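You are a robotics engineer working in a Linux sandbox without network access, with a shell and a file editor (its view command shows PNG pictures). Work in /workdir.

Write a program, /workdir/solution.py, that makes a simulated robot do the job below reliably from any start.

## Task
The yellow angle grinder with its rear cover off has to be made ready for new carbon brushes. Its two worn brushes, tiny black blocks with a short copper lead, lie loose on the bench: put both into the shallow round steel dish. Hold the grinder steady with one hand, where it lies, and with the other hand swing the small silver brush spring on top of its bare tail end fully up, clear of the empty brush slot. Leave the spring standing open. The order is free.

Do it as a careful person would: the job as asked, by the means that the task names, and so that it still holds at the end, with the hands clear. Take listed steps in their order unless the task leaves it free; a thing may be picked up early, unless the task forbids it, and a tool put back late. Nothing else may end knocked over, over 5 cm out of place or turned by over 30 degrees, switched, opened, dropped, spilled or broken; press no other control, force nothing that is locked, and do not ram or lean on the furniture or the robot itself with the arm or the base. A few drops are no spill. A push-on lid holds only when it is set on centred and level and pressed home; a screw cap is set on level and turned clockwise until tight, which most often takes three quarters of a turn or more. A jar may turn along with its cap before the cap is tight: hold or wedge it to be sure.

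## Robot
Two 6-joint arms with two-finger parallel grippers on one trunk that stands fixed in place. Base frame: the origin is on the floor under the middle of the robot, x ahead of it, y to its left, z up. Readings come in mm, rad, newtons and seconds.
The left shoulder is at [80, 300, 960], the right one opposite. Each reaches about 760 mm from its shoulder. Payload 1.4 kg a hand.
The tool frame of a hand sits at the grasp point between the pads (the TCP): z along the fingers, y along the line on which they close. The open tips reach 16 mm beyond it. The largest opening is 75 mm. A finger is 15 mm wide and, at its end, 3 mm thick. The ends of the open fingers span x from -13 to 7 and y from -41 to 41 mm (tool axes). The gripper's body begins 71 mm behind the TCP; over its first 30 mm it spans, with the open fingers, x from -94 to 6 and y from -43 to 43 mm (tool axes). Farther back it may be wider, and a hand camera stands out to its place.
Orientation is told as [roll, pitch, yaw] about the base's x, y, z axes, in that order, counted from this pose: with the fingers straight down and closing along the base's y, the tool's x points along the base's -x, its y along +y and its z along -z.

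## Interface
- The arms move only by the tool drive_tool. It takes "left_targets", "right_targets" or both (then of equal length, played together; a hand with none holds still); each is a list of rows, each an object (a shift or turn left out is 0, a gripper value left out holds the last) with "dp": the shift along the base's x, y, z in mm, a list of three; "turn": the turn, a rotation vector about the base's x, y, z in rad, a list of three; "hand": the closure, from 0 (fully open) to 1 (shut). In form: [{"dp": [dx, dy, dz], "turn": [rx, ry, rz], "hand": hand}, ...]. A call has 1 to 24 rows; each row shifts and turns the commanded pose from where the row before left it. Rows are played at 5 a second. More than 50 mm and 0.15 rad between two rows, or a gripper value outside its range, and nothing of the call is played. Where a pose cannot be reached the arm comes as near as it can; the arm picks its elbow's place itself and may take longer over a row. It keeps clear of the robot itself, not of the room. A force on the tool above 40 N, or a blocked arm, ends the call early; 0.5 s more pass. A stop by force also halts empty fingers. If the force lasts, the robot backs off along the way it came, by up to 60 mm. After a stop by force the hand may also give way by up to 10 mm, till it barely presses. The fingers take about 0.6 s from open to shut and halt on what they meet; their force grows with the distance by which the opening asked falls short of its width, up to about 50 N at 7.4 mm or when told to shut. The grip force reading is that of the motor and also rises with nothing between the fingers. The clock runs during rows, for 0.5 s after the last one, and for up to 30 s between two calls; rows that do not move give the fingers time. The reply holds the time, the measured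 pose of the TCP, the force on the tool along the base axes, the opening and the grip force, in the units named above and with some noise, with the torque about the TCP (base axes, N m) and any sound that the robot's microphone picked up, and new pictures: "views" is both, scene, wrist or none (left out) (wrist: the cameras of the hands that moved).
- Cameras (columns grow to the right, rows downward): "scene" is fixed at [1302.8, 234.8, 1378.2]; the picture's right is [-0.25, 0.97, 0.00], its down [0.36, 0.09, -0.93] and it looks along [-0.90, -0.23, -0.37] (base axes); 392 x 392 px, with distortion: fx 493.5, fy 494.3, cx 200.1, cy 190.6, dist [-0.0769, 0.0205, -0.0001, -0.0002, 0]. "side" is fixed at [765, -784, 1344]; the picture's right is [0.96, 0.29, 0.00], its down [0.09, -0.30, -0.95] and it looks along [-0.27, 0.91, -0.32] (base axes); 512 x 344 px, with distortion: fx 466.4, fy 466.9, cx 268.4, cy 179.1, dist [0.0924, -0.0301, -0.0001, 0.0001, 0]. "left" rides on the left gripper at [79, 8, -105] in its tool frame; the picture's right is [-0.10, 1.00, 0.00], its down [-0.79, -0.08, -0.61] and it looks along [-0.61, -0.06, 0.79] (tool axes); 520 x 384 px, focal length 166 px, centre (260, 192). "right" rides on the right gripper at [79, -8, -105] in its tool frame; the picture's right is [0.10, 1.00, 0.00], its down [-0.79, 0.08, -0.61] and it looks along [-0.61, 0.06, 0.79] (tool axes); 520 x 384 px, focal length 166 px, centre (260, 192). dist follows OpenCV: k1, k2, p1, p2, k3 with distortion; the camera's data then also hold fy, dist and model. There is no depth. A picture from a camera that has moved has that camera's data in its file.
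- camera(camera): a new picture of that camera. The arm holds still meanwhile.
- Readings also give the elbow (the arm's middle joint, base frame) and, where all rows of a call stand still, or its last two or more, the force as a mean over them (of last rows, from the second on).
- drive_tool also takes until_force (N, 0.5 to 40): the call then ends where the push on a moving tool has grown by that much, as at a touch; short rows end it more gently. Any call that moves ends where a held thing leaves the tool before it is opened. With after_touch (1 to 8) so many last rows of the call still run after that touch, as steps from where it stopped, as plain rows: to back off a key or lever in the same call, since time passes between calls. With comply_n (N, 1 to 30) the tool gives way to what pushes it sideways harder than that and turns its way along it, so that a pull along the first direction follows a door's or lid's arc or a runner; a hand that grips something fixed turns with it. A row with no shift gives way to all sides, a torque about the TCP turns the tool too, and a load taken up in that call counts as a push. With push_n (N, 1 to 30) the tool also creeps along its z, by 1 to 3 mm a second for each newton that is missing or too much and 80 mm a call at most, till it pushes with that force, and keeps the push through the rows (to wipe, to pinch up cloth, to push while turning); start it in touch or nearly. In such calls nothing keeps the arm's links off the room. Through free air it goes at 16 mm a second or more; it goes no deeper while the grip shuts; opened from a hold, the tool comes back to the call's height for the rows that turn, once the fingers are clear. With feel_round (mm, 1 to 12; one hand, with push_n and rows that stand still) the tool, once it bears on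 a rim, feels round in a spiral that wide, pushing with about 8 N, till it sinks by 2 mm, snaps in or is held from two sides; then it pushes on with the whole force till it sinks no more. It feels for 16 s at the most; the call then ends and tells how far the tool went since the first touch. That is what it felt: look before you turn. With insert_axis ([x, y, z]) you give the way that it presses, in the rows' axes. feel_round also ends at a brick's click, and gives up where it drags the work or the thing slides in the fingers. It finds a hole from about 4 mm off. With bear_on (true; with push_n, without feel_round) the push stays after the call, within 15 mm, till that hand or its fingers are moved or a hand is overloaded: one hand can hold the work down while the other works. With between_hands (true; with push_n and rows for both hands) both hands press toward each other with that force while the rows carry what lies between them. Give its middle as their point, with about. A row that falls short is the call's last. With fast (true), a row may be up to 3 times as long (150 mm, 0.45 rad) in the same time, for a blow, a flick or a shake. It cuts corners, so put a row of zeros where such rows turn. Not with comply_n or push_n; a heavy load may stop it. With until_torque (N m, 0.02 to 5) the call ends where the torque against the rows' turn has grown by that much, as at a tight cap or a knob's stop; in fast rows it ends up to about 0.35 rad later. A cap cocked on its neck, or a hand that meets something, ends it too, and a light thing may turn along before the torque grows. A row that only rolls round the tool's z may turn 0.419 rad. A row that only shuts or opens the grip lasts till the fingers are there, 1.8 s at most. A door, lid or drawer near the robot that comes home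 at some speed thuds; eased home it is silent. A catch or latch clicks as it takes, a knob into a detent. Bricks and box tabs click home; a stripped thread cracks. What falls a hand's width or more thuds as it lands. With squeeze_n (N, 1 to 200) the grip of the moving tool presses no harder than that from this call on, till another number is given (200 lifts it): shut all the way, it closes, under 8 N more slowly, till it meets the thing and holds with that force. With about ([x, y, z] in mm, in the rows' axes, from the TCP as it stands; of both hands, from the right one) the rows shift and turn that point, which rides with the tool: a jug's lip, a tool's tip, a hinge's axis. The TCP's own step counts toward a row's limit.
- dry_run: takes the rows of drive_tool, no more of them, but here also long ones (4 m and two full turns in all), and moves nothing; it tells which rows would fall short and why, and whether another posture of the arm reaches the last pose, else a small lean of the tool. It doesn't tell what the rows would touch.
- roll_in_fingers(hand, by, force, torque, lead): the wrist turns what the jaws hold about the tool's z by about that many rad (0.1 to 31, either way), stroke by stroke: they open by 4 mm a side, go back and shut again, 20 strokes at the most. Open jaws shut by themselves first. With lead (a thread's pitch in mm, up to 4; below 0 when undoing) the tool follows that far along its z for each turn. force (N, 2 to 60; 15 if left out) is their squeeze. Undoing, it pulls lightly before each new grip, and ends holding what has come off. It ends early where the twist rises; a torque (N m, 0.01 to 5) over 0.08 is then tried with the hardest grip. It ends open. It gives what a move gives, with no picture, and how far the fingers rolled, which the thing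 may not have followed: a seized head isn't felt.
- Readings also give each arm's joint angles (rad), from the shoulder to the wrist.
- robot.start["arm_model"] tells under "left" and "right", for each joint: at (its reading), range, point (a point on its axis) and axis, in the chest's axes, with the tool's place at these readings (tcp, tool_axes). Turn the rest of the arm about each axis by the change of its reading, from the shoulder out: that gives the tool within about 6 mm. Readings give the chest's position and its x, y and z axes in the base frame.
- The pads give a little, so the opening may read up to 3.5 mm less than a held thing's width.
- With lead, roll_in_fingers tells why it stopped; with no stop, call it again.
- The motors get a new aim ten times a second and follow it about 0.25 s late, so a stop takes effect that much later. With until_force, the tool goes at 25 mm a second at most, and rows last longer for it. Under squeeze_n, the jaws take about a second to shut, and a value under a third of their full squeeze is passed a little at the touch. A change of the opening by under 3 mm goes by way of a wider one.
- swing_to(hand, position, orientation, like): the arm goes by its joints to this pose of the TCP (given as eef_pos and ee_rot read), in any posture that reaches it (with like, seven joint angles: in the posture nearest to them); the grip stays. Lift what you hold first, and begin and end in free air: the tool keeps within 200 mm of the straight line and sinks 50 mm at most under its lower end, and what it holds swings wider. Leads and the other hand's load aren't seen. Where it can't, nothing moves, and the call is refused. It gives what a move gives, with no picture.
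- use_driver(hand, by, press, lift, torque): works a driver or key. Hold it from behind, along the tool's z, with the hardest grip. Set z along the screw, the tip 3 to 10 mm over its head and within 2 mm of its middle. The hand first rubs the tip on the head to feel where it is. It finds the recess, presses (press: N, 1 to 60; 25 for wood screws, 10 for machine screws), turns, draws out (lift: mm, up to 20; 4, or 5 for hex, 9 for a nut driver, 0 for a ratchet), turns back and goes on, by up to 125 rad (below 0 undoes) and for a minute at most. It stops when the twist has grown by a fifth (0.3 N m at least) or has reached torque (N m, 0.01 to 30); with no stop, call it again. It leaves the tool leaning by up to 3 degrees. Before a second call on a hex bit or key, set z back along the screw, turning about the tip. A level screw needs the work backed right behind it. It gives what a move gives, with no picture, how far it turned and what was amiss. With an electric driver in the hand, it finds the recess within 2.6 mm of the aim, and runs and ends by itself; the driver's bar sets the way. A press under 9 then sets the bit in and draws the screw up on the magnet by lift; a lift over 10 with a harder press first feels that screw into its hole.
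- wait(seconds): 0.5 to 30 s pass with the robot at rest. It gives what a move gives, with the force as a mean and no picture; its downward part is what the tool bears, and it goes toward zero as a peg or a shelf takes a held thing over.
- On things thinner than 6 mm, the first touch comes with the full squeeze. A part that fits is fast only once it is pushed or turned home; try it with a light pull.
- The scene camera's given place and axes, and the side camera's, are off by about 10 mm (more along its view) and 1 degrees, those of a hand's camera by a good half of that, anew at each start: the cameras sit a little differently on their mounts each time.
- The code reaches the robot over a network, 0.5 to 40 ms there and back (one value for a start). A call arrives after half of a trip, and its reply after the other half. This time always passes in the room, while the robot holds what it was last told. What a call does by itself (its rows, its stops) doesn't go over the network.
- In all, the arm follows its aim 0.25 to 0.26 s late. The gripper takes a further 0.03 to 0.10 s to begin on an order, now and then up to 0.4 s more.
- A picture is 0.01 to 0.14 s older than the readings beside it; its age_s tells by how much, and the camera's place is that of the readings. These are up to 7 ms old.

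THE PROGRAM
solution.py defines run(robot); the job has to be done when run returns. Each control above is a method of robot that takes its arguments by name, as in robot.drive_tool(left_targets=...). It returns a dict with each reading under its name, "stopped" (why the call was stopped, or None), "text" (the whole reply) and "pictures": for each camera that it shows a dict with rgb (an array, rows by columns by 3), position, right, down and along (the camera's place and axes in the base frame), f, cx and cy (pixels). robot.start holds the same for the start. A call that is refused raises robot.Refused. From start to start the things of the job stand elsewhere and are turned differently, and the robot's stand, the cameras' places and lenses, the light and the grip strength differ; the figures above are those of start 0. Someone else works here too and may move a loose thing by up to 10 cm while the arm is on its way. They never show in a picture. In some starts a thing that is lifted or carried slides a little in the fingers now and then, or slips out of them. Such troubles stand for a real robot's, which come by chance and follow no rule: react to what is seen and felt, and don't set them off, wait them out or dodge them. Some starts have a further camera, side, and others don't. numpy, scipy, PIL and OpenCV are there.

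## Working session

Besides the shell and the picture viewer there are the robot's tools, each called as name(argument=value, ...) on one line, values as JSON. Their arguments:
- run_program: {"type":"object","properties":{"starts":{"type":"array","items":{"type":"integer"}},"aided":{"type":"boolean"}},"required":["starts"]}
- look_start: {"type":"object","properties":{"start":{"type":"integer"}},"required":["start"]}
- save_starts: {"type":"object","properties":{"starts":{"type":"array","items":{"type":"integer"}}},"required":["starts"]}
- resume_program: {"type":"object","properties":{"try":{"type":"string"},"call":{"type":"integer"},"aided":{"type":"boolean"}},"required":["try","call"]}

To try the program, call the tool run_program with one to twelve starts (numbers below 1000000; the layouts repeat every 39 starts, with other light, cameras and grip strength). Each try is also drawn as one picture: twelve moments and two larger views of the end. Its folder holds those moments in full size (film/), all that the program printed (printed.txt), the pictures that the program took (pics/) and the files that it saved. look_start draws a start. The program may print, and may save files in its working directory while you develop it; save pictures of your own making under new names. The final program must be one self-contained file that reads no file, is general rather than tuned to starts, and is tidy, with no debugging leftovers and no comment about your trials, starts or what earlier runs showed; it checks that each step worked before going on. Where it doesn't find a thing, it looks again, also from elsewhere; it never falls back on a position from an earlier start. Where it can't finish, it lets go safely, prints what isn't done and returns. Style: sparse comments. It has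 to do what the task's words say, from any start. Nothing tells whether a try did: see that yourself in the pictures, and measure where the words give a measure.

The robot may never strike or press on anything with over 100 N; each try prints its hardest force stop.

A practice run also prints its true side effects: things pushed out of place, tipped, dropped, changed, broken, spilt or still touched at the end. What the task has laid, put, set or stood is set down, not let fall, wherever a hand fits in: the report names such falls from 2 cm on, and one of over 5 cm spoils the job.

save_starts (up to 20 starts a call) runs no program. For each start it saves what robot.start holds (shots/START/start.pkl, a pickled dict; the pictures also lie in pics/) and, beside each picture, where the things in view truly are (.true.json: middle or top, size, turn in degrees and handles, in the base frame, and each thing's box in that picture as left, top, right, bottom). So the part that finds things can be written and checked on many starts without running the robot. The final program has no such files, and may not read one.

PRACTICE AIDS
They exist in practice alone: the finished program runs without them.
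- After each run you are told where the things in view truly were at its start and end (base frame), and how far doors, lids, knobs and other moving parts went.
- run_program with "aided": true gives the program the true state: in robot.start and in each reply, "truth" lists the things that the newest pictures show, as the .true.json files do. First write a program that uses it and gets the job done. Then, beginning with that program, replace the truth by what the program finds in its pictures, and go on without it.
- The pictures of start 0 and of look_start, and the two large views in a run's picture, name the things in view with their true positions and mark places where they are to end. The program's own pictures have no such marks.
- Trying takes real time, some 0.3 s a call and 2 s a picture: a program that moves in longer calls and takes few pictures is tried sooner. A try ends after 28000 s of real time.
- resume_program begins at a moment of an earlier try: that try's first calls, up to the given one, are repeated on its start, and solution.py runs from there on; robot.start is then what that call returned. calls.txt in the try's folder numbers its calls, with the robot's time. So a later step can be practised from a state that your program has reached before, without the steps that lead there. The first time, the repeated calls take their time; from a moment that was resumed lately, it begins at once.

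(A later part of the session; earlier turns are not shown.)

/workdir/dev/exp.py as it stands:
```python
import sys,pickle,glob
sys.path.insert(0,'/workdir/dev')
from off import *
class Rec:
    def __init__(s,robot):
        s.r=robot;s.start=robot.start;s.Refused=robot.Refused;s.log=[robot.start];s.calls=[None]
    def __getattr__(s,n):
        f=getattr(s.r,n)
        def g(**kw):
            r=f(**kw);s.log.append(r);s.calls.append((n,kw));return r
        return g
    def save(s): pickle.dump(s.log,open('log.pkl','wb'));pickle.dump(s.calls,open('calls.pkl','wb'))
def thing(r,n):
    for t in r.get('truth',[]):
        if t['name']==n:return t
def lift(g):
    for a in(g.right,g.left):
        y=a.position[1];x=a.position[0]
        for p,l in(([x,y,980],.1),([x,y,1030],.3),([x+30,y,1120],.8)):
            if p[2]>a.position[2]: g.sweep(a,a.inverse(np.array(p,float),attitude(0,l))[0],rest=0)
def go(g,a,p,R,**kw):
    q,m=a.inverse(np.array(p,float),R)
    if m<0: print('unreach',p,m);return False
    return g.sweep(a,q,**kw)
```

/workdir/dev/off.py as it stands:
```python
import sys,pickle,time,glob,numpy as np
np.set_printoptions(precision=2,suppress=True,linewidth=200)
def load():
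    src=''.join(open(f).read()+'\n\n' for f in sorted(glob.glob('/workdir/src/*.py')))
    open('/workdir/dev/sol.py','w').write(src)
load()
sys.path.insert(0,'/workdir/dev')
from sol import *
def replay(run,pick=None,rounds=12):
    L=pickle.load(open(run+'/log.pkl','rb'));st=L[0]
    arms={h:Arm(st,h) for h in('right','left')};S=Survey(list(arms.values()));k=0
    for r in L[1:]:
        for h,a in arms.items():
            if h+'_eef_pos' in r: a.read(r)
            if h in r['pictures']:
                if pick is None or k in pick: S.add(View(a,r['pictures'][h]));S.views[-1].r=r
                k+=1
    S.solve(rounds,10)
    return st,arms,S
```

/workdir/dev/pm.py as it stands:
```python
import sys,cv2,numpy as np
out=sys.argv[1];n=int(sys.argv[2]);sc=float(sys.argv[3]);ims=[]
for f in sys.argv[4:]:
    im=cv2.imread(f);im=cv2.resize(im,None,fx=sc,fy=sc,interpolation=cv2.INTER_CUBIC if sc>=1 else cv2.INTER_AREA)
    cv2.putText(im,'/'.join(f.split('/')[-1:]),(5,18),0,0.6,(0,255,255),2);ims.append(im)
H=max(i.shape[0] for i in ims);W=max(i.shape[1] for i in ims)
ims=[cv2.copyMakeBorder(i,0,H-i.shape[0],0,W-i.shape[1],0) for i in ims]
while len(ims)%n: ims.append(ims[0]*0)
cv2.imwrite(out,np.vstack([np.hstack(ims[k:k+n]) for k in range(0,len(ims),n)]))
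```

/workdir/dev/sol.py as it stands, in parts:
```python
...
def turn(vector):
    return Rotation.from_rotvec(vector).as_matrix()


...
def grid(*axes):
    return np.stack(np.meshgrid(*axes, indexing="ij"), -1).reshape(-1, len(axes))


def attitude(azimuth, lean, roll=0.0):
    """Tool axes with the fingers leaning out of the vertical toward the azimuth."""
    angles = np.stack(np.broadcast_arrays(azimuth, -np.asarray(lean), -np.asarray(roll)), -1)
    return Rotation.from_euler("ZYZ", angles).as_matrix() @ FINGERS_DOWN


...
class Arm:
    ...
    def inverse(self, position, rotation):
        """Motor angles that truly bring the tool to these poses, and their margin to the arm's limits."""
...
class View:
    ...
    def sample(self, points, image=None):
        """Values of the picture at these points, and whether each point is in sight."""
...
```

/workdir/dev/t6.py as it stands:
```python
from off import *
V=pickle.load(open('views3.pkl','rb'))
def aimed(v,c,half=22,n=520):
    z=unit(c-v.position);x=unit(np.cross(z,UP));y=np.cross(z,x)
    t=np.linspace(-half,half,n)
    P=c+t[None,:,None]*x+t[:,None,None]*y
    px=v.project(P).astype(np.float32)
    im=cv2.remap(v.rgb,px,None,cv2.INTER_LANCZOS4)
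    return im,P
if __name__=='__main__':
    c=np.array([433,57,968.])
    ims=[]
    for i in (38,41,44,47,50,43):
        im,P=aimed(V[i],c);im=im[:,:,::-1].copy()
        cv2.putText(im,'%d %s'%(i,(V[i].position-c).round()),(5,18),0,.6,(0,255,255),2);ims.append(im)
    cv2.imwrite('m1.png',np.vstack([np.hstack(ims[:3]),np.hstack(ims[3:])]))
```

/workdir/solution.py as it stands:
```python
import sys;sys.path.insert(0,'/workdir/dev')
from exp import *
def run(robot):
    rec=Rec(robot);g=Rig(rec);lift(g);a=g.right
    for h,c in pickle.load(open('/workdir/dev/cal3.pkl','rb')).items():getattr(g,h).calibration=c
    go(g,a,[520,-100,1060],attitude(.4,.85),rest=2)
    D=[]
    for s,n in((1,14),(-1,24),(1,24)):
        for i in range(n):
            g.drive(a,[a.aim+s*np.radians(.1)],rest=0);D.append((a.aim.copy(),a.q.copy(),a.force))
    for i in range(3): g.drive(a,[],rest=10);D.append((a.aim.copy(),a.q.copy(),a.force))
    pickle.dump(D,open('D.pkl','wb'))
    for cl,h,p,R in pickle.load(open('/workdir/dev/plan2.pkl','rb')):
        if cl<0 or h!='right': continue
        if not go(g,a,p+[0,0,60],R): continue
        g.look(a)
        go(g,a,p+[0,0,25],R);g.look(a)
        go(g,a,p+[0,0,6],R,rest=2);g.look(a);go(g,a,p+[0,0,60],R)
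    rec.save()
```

View /workdir/dev/m1.png

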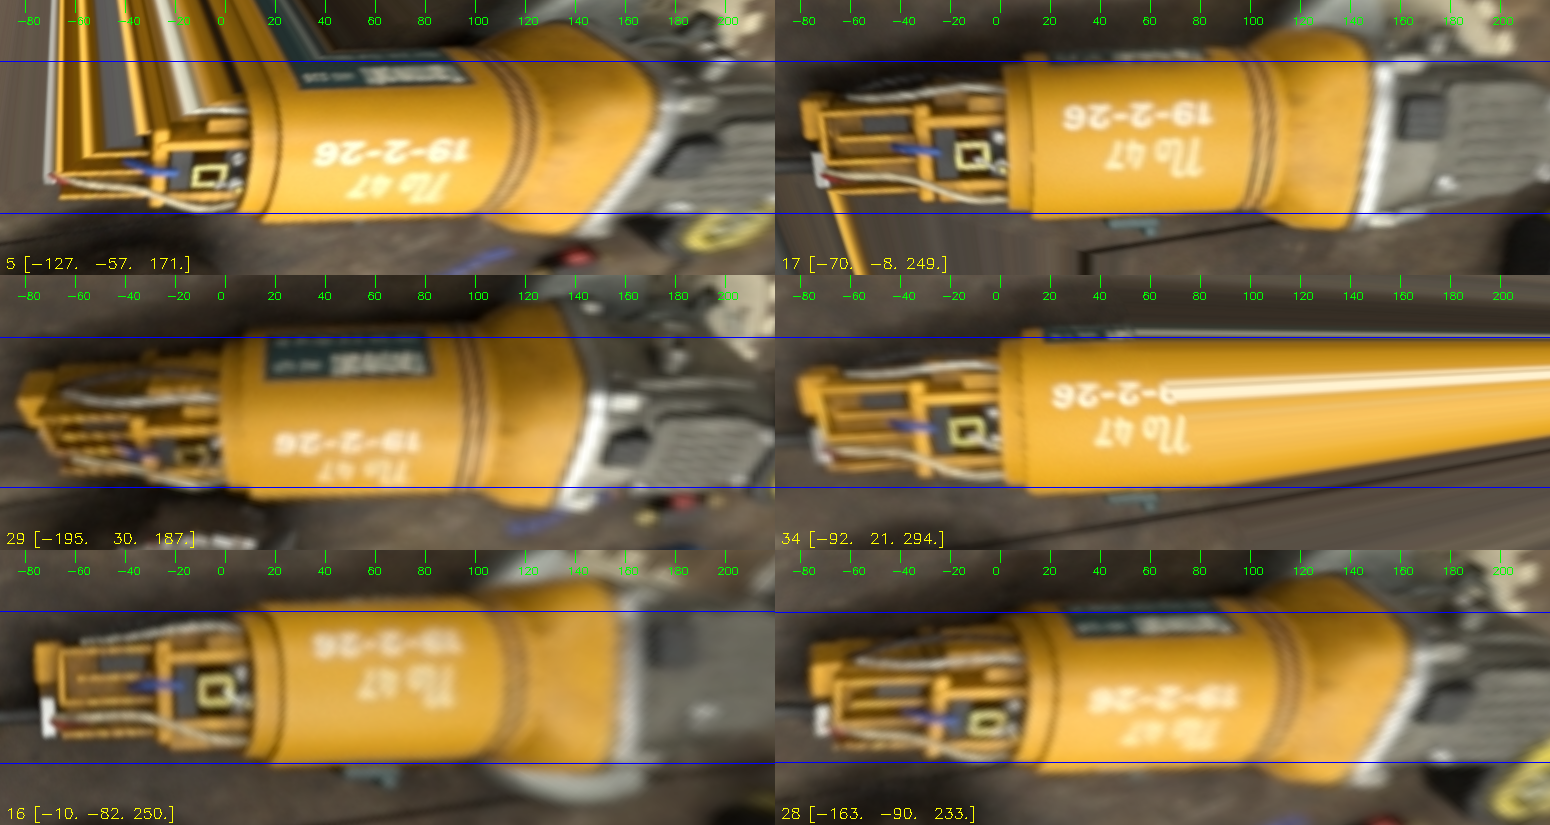

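```bash
cd /workdir/dev; cat > t12.py <<'E'
from t6 import *
st,W,LM=pickle.load(open('d8_3.pkl','rb'))
c=np.array([450,235,965.])
if __name__=='__main__':
  ims=[]
  sc=[]
  for i,v in enumerate(W):
    ok=v.sample(c+grid([-50,50],[-50,50],[0]))[1].all()
    if ok: sc.append((np.linalg.norm(v.position-c),i))
  print(sorted(sc))
  for d,i in sorted(sc)[:6]:
    im,P=aimed(W[i],c,80);im=im[:,:,::-1].copy()
    cv2.putText(im,'%d %s'%(i,(W[i].position-c).round()),(5,18),0,.6,(0,255,255),2);ims.append(im)
  cv2.imwrite('m1.png',np.vstack([np.hstack(ims[:3]),np.hstack(ims[3:])]))
  a=Arm(st,'left')
  for p in ([531,242,985],[581,292,985],[581,242,985],[531,142,985],[531,192,985],[381,292,985]):
    print(p)
    for sg in(1,-1):
      for psi in(-.6,-.3,0,.3,.6):
        r=[]
        for phi in np.arange(-.2,1,.05):
            R=turn([0,-phi,0])@turn([psi,0,0])@attitude(sg*np.pi/2,0)
            if a.inverse(np.array(p,float),R)[1]>.03: r.append(phi)
        print('  cam',R[1,0].round(),'psi',psi,np.round(r[:1],2),end='')
      print()
E
python t12.py
```

```text
[(np.float64(188.40240222782364), 48), (np.float64(223.58751064704256), 36), (np.float64(241.32000497979323), 42), (np.float64(287.07654201852387), 53), (np.float64(304.0580471303504), 29), (np.float64(306.10884403366373), 43), (np.float64(307.2768906328279), 5), (np.float64(309.9577354098233), 17), (np.float64(347.95749057751283), 16), (np.float64(362.8123741044884), 24), (np.float64(381.9584558874903), 28), (np.float64(385.3686993215491), 30), (np.float64(393.6436842626818), 2), (np.float64(400.8361439633352), 4), (np.float64(411.44298054567827), 6), (np.float64(430.4589440007167), 13), (np.float64(439.71018603261064), 25), (np.float64(442.30067452836744), 1), (np.float64(485.1656027859618), 20), (np.float64(496.3865948685323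), 18), (np.float64(508.11834922137683), 21), (np.float64(533.2390358066359), 0)]
[531, 242, 985]
  cam -1.0 psi -0.6 [0.1]  cam -1.0 psi -0.3 [0.1]  cam -1.0 psi 0 [0.15]  cam -1.0 psi 0.3 [0.2]  cam -1.0 psi 0.6 [0.25]
  cam 1.0 psi -0.6 [0.15]  cam 1.0 psi -0.3 [0.15]  cam 1.0 psi 0 [0.15]  cam 1.0 psi 0.3 [0.2]  cam 1.0 psi 0.6 [0.3]
[581, 292, 985]
  cam -1.0 psi -0.6 [0.35]  cam -1.0 psi -0.3 [0.3]  cam -1.0 psi 0 [0.3]  cam -1.0 psi 0.3 [0.3]  cam -1.0 psi 0.6 [0.3]
  cam 1.0 psi -0.6 [0.3]  cam 1.0 psi -0.3 [0.3]  cam 1.0 psi 0 [0.3]  cam 1.0 psi 0.3 [0.3]  cam 1.0 psi 0.6 [0.4]
[581, 242, 985]
  cam -1.0 psi -0.6 [0.3]  cam -1.0 psi -0.3 [0.25]  cam -1.0 psi 0 [0.3]  cam -1.0 psi 0.3 [0.3]  cam -1.0 psi 0.6 [0.4]
  cam 1.0 psi -0.6 [0.25]  cam 1.0 psi -0.3 [0.3]  cam 1.0 psi 0 [0.3]  cam 1.0 psi 0.3 [0.4]  cam 1.0 psi 0.6 [0.5]
[531, 142, 985]
  cam -1.0 psi -0.6 [-0.]  cam -1.0 psi -0.3 [0.1]  cam -1.0 psi 0 [0.2]  cam -1.0 psi 0.3 [0.3]  cam -1.0 psi 0.6 []
  cam 1.0 psi -0.6 [0.1]  cam 1.0 psi -0.3 [0.15]  cam 1.0 psi 0 [0.25]  cam 1.0 psi 0.3 [0.4]  cam 1.0 psi 0.6 [0.6]
[531, 192, 985]
  cam -1.0 psi -0.6 [0.05]  cam -1.0 psi -0.3 [0.1]  cam -1.0 psi 0 [0.15]  cam -1.0 psi 0.3 [0.25]  cam -1.0 psi 0.6 [0.9]
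  cam 1.0 psi -0.6 [0.1]  cam 1.0 psi -0.3 [0.15]  cam 1.0 psi 0 [0.2]  cam 1.0 psi 0.3 [0.3]  cam 1.0 psi 0.6 [0.45]
[381, 292, 985]
  cam -1.0 psi -0.6 [-0.05]  cam -1.0 psi -0.3 [-0.1]  cam -1.0 psi 0 [-0.1]  cam -1.0 psi 0.3 [-0.05]  cam -1.0 psi 0.6 [-0.]
  cam 1.0 psi -0.6 [-0.05]  cam 1.0 psi -0.3 [-0.1]  cam 1.0 psi 0 [-0.1]  cam 1.0 psi 0.3 [-0.1]  cam 1.0 psi 0.6 [-0.05]
```

View /workdir/dev/m1.png

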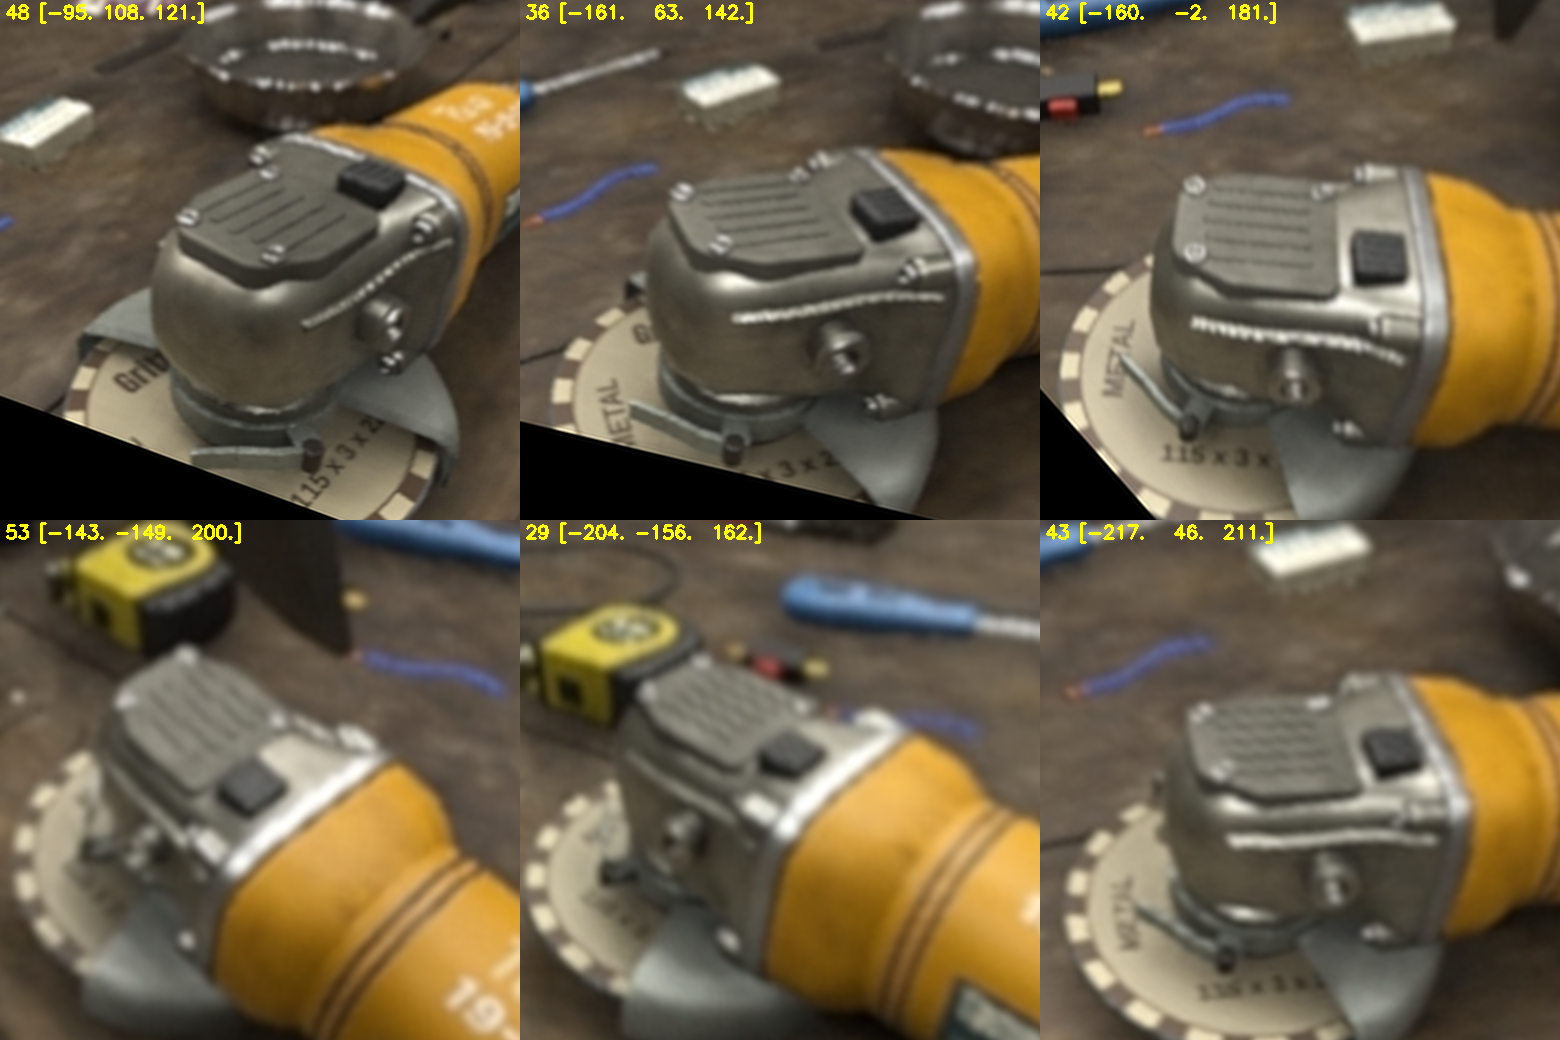

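```bash
cd /workdir/dev; cat > t13.py <<'E'
from t6 import *
def plane_fit(LM):
    P=LM[(abs(LM[:,2]-915)<30)&(LM[:,0]>300)&(LM[:,0]<950)&(abs(LM[:,1])<600)]
    h,e=np.histogram(P[:,2],np.arange(880,950,3));c=np.array([0,0,e[h.argmax()]+1.5]);A=np.c_[P[:,0]-600,P[:,1],np.ones(len(P))]
    for s in(6,4,3,2,1.5,1,1):
        w=1/(1+((A@c-P[:,2])/s)**2);c=np.linalg.lstsq(A*w[:,None],P[:,2]*w,rcond=None)[0]
    return c
if __name__=='__main__':
  out=[]
  for s in(1,3,6):
    st,W,LM=pickle.load(open('d8_%d.pkl'%s,'rb'));c=plane_fit(LM);print(c)
    G=[t for t in st['truth'] if t['name']=='angle grinder'][0]['centre']
    print([(t['name'],t['centre'],t.get('yaw')) for t in st['truth'] if 'carbon' in t['name'] or 'dish' in t['name']])
    g=grid(np.arange(G[0]+340,G[0]-100,-.85),np.arange(220,-420,-.85));P=np.c_[g,c[0]*(g[:,0]-600)+c[1]*g[:,1]+c[2]]
    acc=[];
    for v in W[:36]:
        val,ok=v.sample(P);val=val.astype(np.float32);val[~ok]=np.nan;acc.append(val)
    m=np.nan_to_num(np.nanmedian(acc,0)).reshape(518,-1,3)
    out.append((255*(m/255)**.7).astype(np.uint8)[:,:,::-1])
  out.append(out[0]*0)
  cv2.imwrite('m1.png',np.vstack([np.hstack(out[:2]),np.hstack(out[2:])]))
E
python t13.py 2>&1 | grep -v Warn
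```

```text
[ -0.01   0.   918.18]
[('worn carbon brush', [660.0, -75.0, 927.0], 63.0), ('steel parts dish', [665.0, 30.0, 941.0], -90.0), ('used carbon brush', [650.0, -126.0, 927.0], -90.0)]
[ -0.01  -0.   907.56]
[('worn carbon brush', [578.0, -139.0, 927.0], 78.0), ('steel parts dish', [573.0, 33.0, 941.0], -172.0), ('used carbon brush', [550.0, -126.0, 927.0], -90.0)]
[ -0.01   0.   915.31]
[('worn carbon brush', [657.0, -236.0, 927.0], -79.0), ('steel parts dish', [674.0, -2.0, 941.0], -94.0), ('used carbon brush', [650.0, -176.0, 927.0], -90.0)]
```

View /workdir/dev/m1.png

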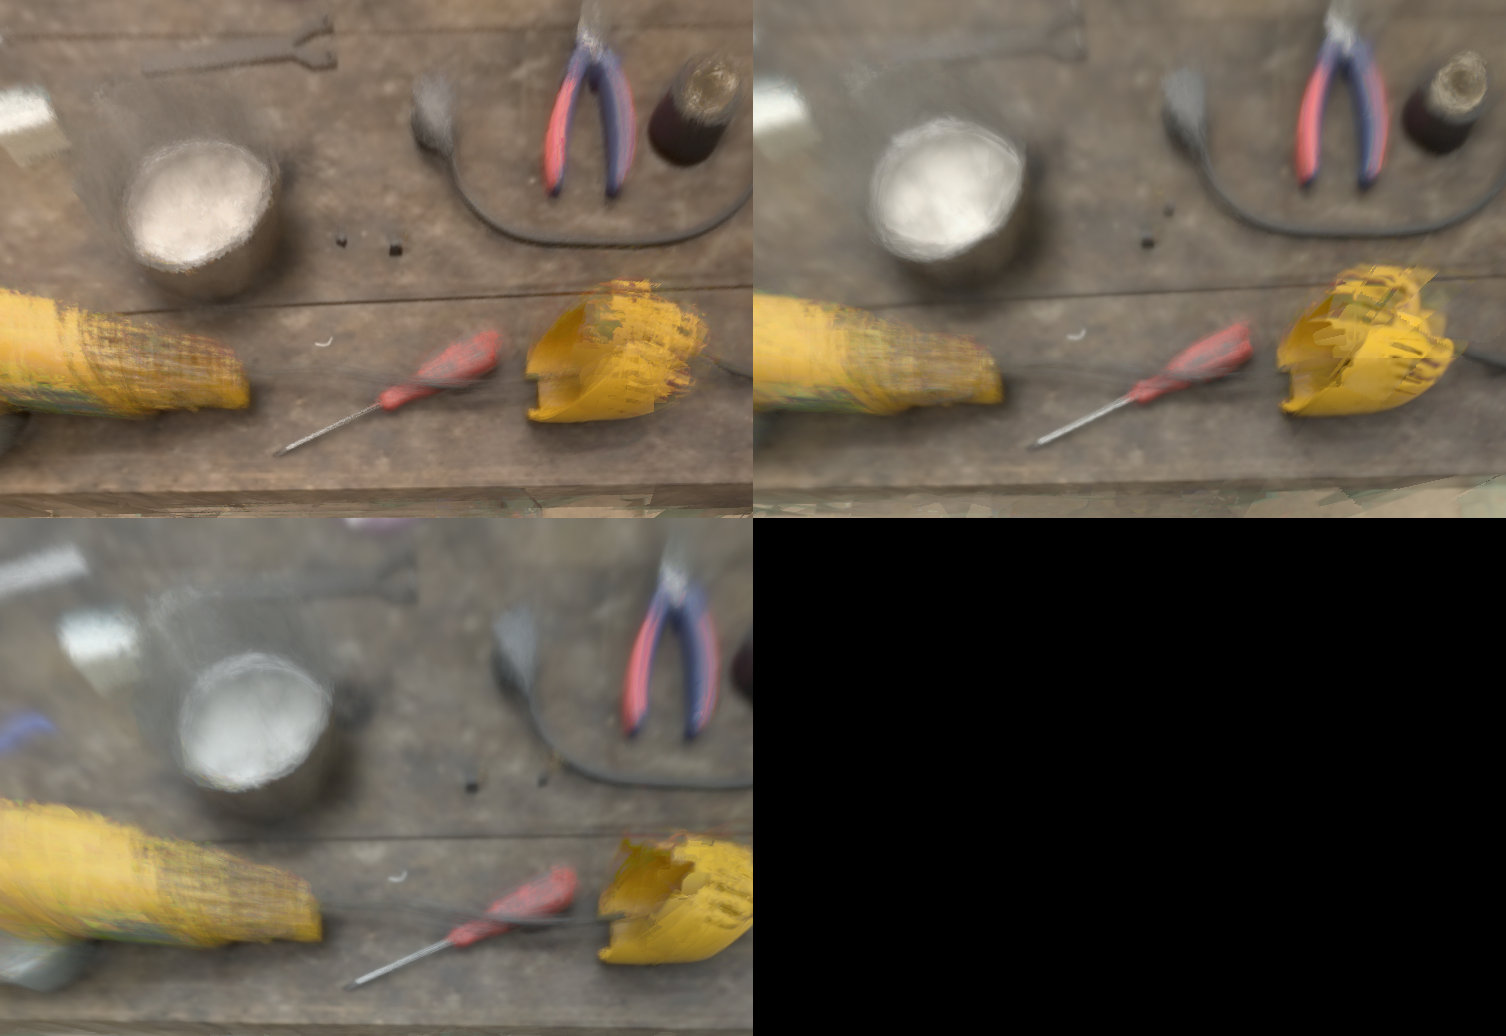

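```bash
cd /workdir/dev; cat > t14.py <<'E'
from t13 import *
rows=[]
for s,pts in((1,[(342,241),(395,249)]),(3,[(1169-753,210),(1148-753,243)]),(6,[(544,781-518),(472,787-518)])):
    st,W,LM=pickle.load(open('d8_%d.pkl'%s,'rb'));c=plane_fit(LM)
    G=[t for t in st['truth'] if t['name']=='angle grinder'][0]['centre']
    for u,w in pts:
        x,y=G[0]+340-.85*w,220-.85*u;p=np.array([x,y,c[0]*(x-600)+c[1]*y+c[2]+4]);print(p)
        sc=sorted((np.linalg.norm(v.position-p),i) for i,v in enumerate(W) if v.sample(p+grid([-15,15],[-15,15],[0]))[1].all())
        ims=[]
        for d,i in sc[:6]:
            im=aimed(W[i],p,25,250)[0][:,:,::-1];im=(255*(im/255)**.6).astype(np.uint8)
            cv2.putText(im,'%d %s'%(i,(W[i].position-p).round()),(5,18),0,.45,(0,255,255),1);ims.append(im)
        rows.append(np.hstack(ims))
cv2.imwrite('m1.png',np.vstack(rows))
E
python t14.py 2>&1 | grep -v Warn
```

```text
[666.15 -70.7  921.69]
[ 659.35 -115.75  921.68]
[ 592.5  -133.6   911.94]
[ 564.45 -115.75  912.21]
[ 647.45 -242.4   918.65]
[ 642.35 -181.2   918.73]
```

View /workdir/dev/m1.png

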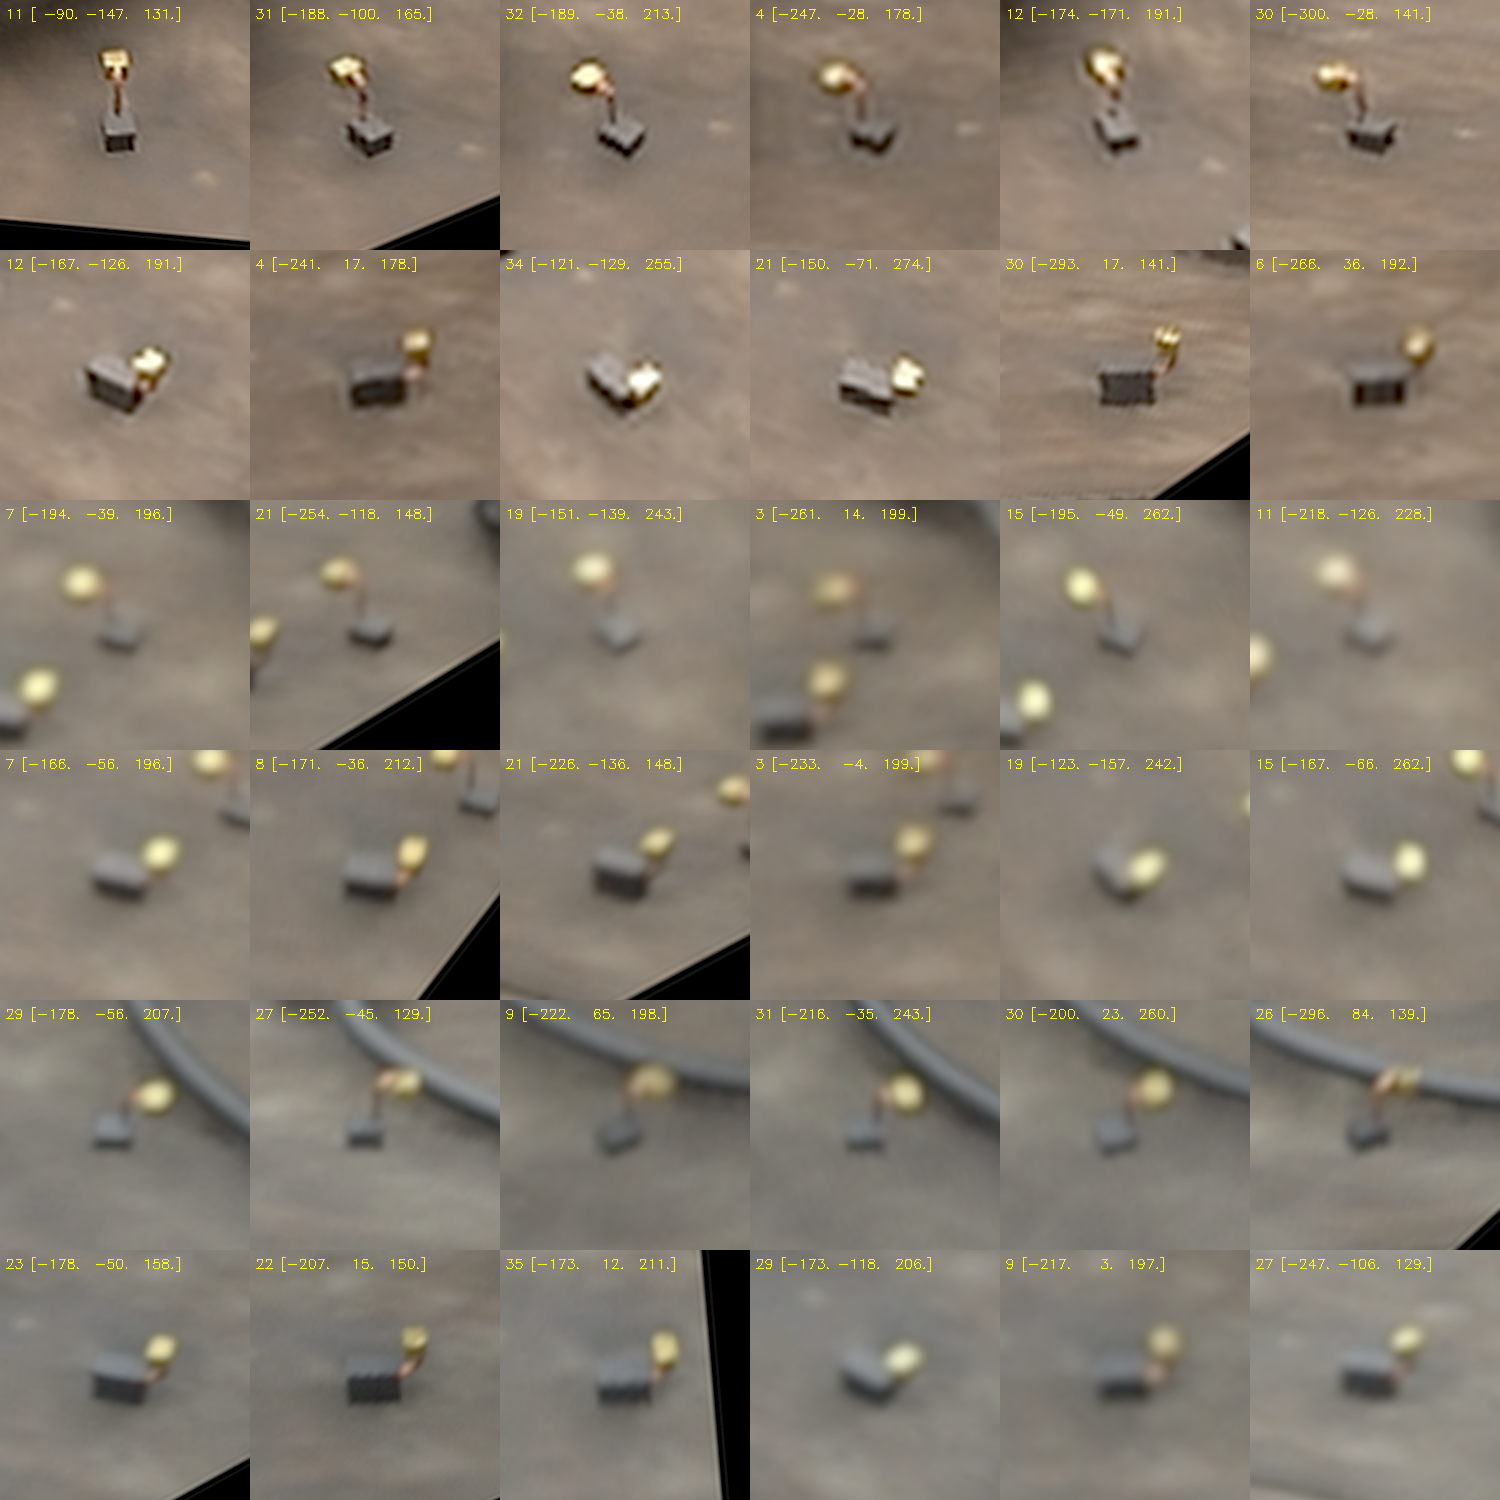

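```bash
cd /workdir/dev; cat > t15.py <<'E'
import json,glob,numpy as np
for s in range(39):
    T={}
    for f in glob.glob('/workdir/shots/%d/pics/*.true.json'%s):
        d=json.load(open(f));d=d if isinstance(d,list) else d.get('things',d)
        for t in d: T[t['name']]=t
    o=[]
    for n in('angle grinder','steel parts dish','used carbon brush','worn carbon brush'):
        if n in T:
            c=T[n]['centre'];o.append('%4d %4d R%3d L%3d y%4d'%(c[0],c[1],np.hypot(c[0]-60,c[1]+300),np.hypot(c[0]-60,c[1]-300),T[n].get('yaw',0)))
        else: o.append(' '*25)
    print('%2d'%s,' | '.join(o))
E
python t15.py; ls /workdir/runs/009_start3 /workdir/runs/009_start3/film; sed -n '/def handpts/,/^def /p' lib.py
```

```text
 0  531  132 R639 L500 y   0 |  701    9 R711 L703 y  -1 |  650 -126 R615 L727 y -90 |  617 -169 R572 L728 y 168
 1  531  132 R639 L500 y   0 |  665   30 R689 L662 y -90 |  650 -126 R615 L727 y -90 |  660  -75 R640 L707 y  63
 2  531  132 R639 L500 y   0 |  677   51 R709 L665 y  -3 |  650 -126 R615 L727 y -90 |  628  -69 R613 L677 y -61
 3  431  132 R569 L407 y   0 |  573   33 R611 L578 y-172 |  550 -126 R519 L649 y -90 |  578 -139 R542 L679 y  78
 4  531  132 R639 L500 y   0 |  665   30 R689 L662 y -90 |  650 -126 R615 L727 y -90 |  611 -174 R565 L726 y  20
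 5  531  132 R639 L500 y   0 |  672   -3 R680 L682 y  89 |  650 -126 R615 L727 y -90 |  603 -135 R567 L695 y 107
 6  531   82 R606 L519 y   0 |  674   -2 R682 L684 y -94 |  650 -176 R602 L758 y -90 |  657 -236 R600 L802 y -79
 7  531   82 R606 L519 y   0 |  676  -21 R676 L694 y  89 |  650 -176 R602 L758 y -90 |  597 -132 R562 L689 y-174
 8  531  132 R639 L500 y   0 |  673   35 R698 L667 y  91 |  650 -126 R615 L727 y -90 |  641 -166 R596 L744 y  20
 9  531   32 R576 L541 y   0 |  665  -70 R647 L709 y -90 |  650 -226 R594 L790 y -90 |  651 -185 R602 L764 y  40
10  381  182 R579 L342 y   0 |  534   73 R603 L525 y  91 |  500  -76 R493 L578 y -90 |  546  -50 R546 L598 y -85
11  531  132 R639 L500 y   0 |  665   30 R689 L662 y -90 |  650 -126 R615 L727 y -90 |  665  -93 R639 L721 y  14
12  381  182 R579 L342 y   0 |  541   90 R619 L524 y  97 |  500  -76 R493 L578 y -90 |  530 -139 R496 L643 y 105
13  581  182 R709 L534 y   0 |  715   80 R757 L690 y -90 |  700  -76 R678 L742 y -90 |  709  -41 R698 L733 y 149
14  581  182 R709 L534 y   0 |  720   68 R755 L699 y   4 |  700  -76 R678 L742 y -90 |  787  -50 R768 L806 y  13
15  531  132 R639 L500 y   0 |  681   33 R704 L675 y-172 |  650 -126 R615 L727 y -90 |  709 -107 R677 L766 y 108
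16  531  132 R639 L500 y   0 |  678   50 R710 L666 y 178 |  650 -126 R615 L727 y -90 |  633 -162 R589 L736 y-135
17  531  132 R639 L500 y   0 |  665   30 R689 L662 y -90 |  650 -126 R615 L727 y -90 |  609 -133 R573 L699 y  66
18  531  132 R639 L500 y   0 |  678   31 R701 L674 y 101 |  650 -126 R615 L727 y -90 |  606 -124 R573 L691 y -56
19  531  132 R639 L500 y   0 |  670  -12 R674 L685 y   0 |  650 -126 R615 L727 y -90 |  602 -179 R555 L723 y -84
20  531  132 R639 L500 y   0 |  674   49 R706 L663 y   7 |  650 -126 R615 L727 y -90 |  642 -184 R593 L756 y  84
21  581  132 R676 L547 y   0 |  715   30 R733 L708 y -90 |  700 -126 R663 L768 y -90 |  790  -69 R765 L817 y-113
22  531  132 R639 L500 y   0 |  665   54 R700 L653 y -94 |  650 -126 R615 L727 y -90 |  669 -174 R621 L771 y  31
23  531  132 R639 L500 y   0 |  686   34 R709 L680 y   4 |  650 -126 R615 L727 y -90 |  623 -163 R579 L728 y-175
24  531  132 R639 L500 y   0 |  668  -11 R673 L682 y -86 |  650 -126 R615 L727 y -90 |  605 -171 R560 L720 y  89
25  531  132 R639 L500 y   0 |  670   61 R708 L655 y 180 |  650 -126 R615 L727 y -90 |  668 -164 R623 L764 y-122
26  531   32 R576 L541 y   0 |  665  -70 R647 L709 y -90 |  650 -226 R594 L790 y -90 |  649 -204 R596 L775 y  34
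27  531  132 R639 L500 y   0 |  673   46 R703 L663 y 174 |  650 -126 R615 L727 y -90 |  637 -198 R585 L762 y -34
28  531   82 R606 L519 y   0 |  665  -20 R666 L684 y -90 |  650 -176 R602 L758 y -90 |  695 -132 R656 L768 y 126
29  531  132 R639 L500 y   0 |  683   46 R712 L672 y  -8 |  650 -126 R615 L727 y -90 |  727  -88 R699 L771 y-156
30  531   32 R576 L541 y   0 |  665  -70 R647 L709 y -90 |  650 -226 R594 L790 y -90 |  676 -173 R628 L776 y  45
31  531  132 R639 L500 y   0 |  677   32 R700 L672 y  88 |  650 -126 R615 L727 y -90 |  598 -202 R546 L735 y -25
32  531   82 R606 L519 y   0 |  665  -20 R666 L684 y -90 |  650 -176 R602 L758 y -90 |  683 -195 R631 L795 y -19
33  531  132 R639 L500 y   0 |  665   30 R689 L662 y -90 |  650 -126 R615 L727 y -90 |  687 -147 R645 L770 y -93
34  531   32 R576 L541 y   0 |  669  -60 R654 L707 y-178 |  650 -226 R594 L790 y -90 |  723 -206 R669 L834 y -64
35  531  132 R639 L500 y   0 |  678   42 R706 L669 y-166 |  650 -126 R615 L727 y -90 |  609 -118 R578 L690 y-129
36  531   82 R606 L519 y   0 |  685  -11 R688 L698 y -78 |  650 -176 R602 L758 y -90 |  648 -143 R608 L736 y 155
37  531  132 R639 L500 y   0 |  692   45 R720 L681 y -96 |  650 -126 R615 L727 y -90 |  632 -208 R579 L765 y-138
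38  531  132 R639 L500 y   0 |  675   55 R710 L662 y 180 |  650 -126 R615 L727 y -90 |  736  -42 R723 L757 y 112
/workdir/runs/009_start3:
D.pkl
calls.pkl
calls.txt
film
film.png
log.pkl
pics
printed.txt
solution.py

/workdir/runs/009_start3/film:
00_0s.png
01_14s.png
02_19s.png
03_29s.png
04_35s.png
05_45s.png
06_50s.png
07_62s.png
08_67s.png
09_79s.png
10_88s.png
11_100s.png
def handpts():
    P=[]
    for t in np.linspace(0,1,6):
        for x in(7,-13-81*t,-3-40*t):
            for y in(-43,-20,0,20,43):P.append([x,y,16-87*t])
    for z in(-100,-130,-170,-210):
        for x in(6,-45,-94):
            for y in(-43,0,43):P.append([x,y,z])
    return np.array(P)
def collect(robot,n=26):
```

```bash
cd /workdir; ls runs/007_start3/pics runs/005_start3/pics | head -80; python dev/pm.py dev/m1.png 3 1 runs/009_start3/film/0[3-8]*.png
```

```text
runs/005_start3/pics:
000_left.json
000_left.png
000_right.json
000_right.png
000_scene.json
000_scene.png
000_side.json
000_side.png
006_right.json
006_right.png
006_scene.json
006_scene.png
007_right.json
007_right.png
007_scene.json
007_scene.png
008_right.json
008_right.png
008_scene.json
008_scene.png
009_right.json
009_right.png
009_scene.json
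009_scene.png
010_right.json
010_right.png
010_scene.json
010_scene.png
011_right.json
011_right.png
011_scene.json
011_scene.png
014_right.json
014_right.png
014_scene.json
014_scene.png
015_right.json
015_right.png
015_scene.json
015_scene.png
016_right.json
016_right.png
016_scene.json
016_scene.png

runs/007_start3/pics:
000_left.json
000_left.png
000_right.json
000_right.png
000_scene.json
000_scene.png
000_side.json
000_side.png
008_right.json
008_right.png
012_right.json
012_right.png
016_right.json
016_right.png
019_right.json
019_right.png
027_right.json
027_right.png
029_right.json
029_right.png
037_right.json
037_right.png
040_right.json
040_right.png
047_right.json
047_right.png
049_right.json
049_right.png
056_right.json
056_right.png
058_right.json
058_right.png
```

View /workdir/dev/m1.png

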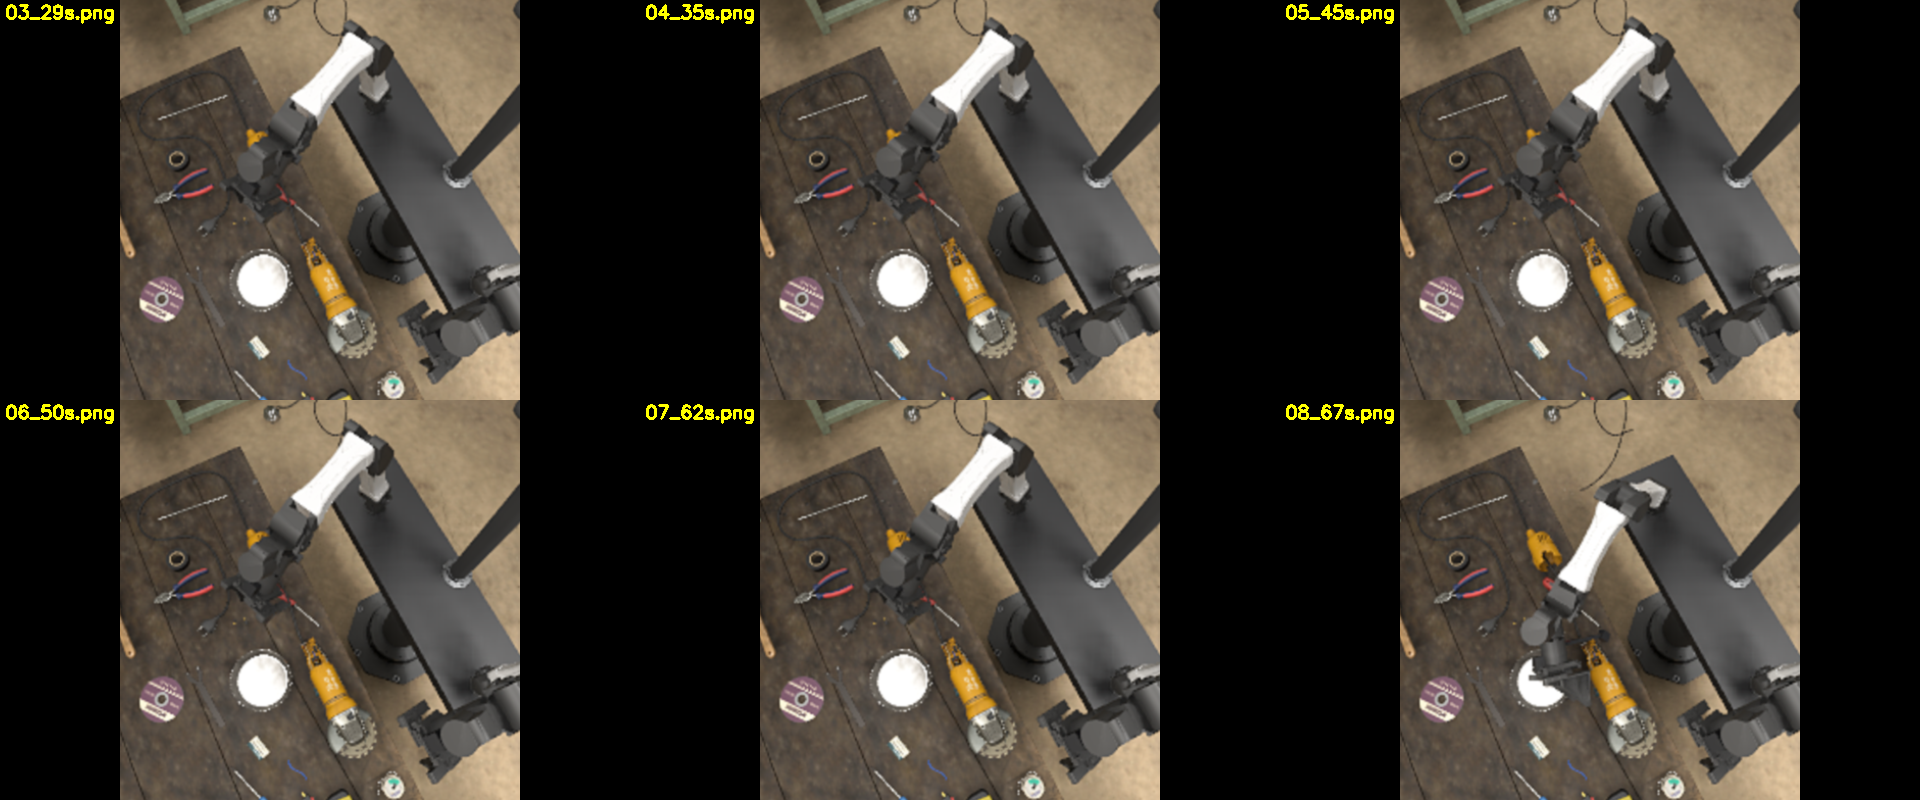

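```bash
cd /workdir; P=runs/007_start3/pics; python dev/pm.py dev/m1.png 3 1 $P/008_right.png $P/012_right.png $P/016_right.png $P/019_right.png $P/027_right.png $P/029_right.png $P/037_right.png $P/047_right.png $P/056_right.png; cat runs/007_start3/solution.py | head -60
```

```text
import sys;sys.path.insert(0,'/workdir/dev')
from lib import *
def run(robot):
    b=Bot(robot)
    for h,y in(('right',-300),('left',300)):
        b.line(h,[300,y,1000]);b.line(h,[380,y,1120],ori(0,.8))
    out,F=pickle.load(open('/workdir/dev/plan1.pkl','rb'))
    for cl,h,p,R in out:
        if cl<5: continue
        if b.joint(h,p+[0,0,60],R) is None: continue
        b.line(h,p+[0,0,6],R,views='wrist',still=2);b.line(h,p+[0,0,60],R)
    for cl,pl,Rl,p,R in F:
        b.joint('right',[400,-300,1180],ori(0,1.2))
        b.joint('left',pl,Rl,hand=1)
        b.joint('right',p+[0,-100,0],R,hand=1)
        b.line('right',p,R,views='wrist',still=2)
        b.play('left',[],hand=.7,still=4);b.cam('right')
        b.line('right',p+[0,-100,0],R)
    b.save()
```

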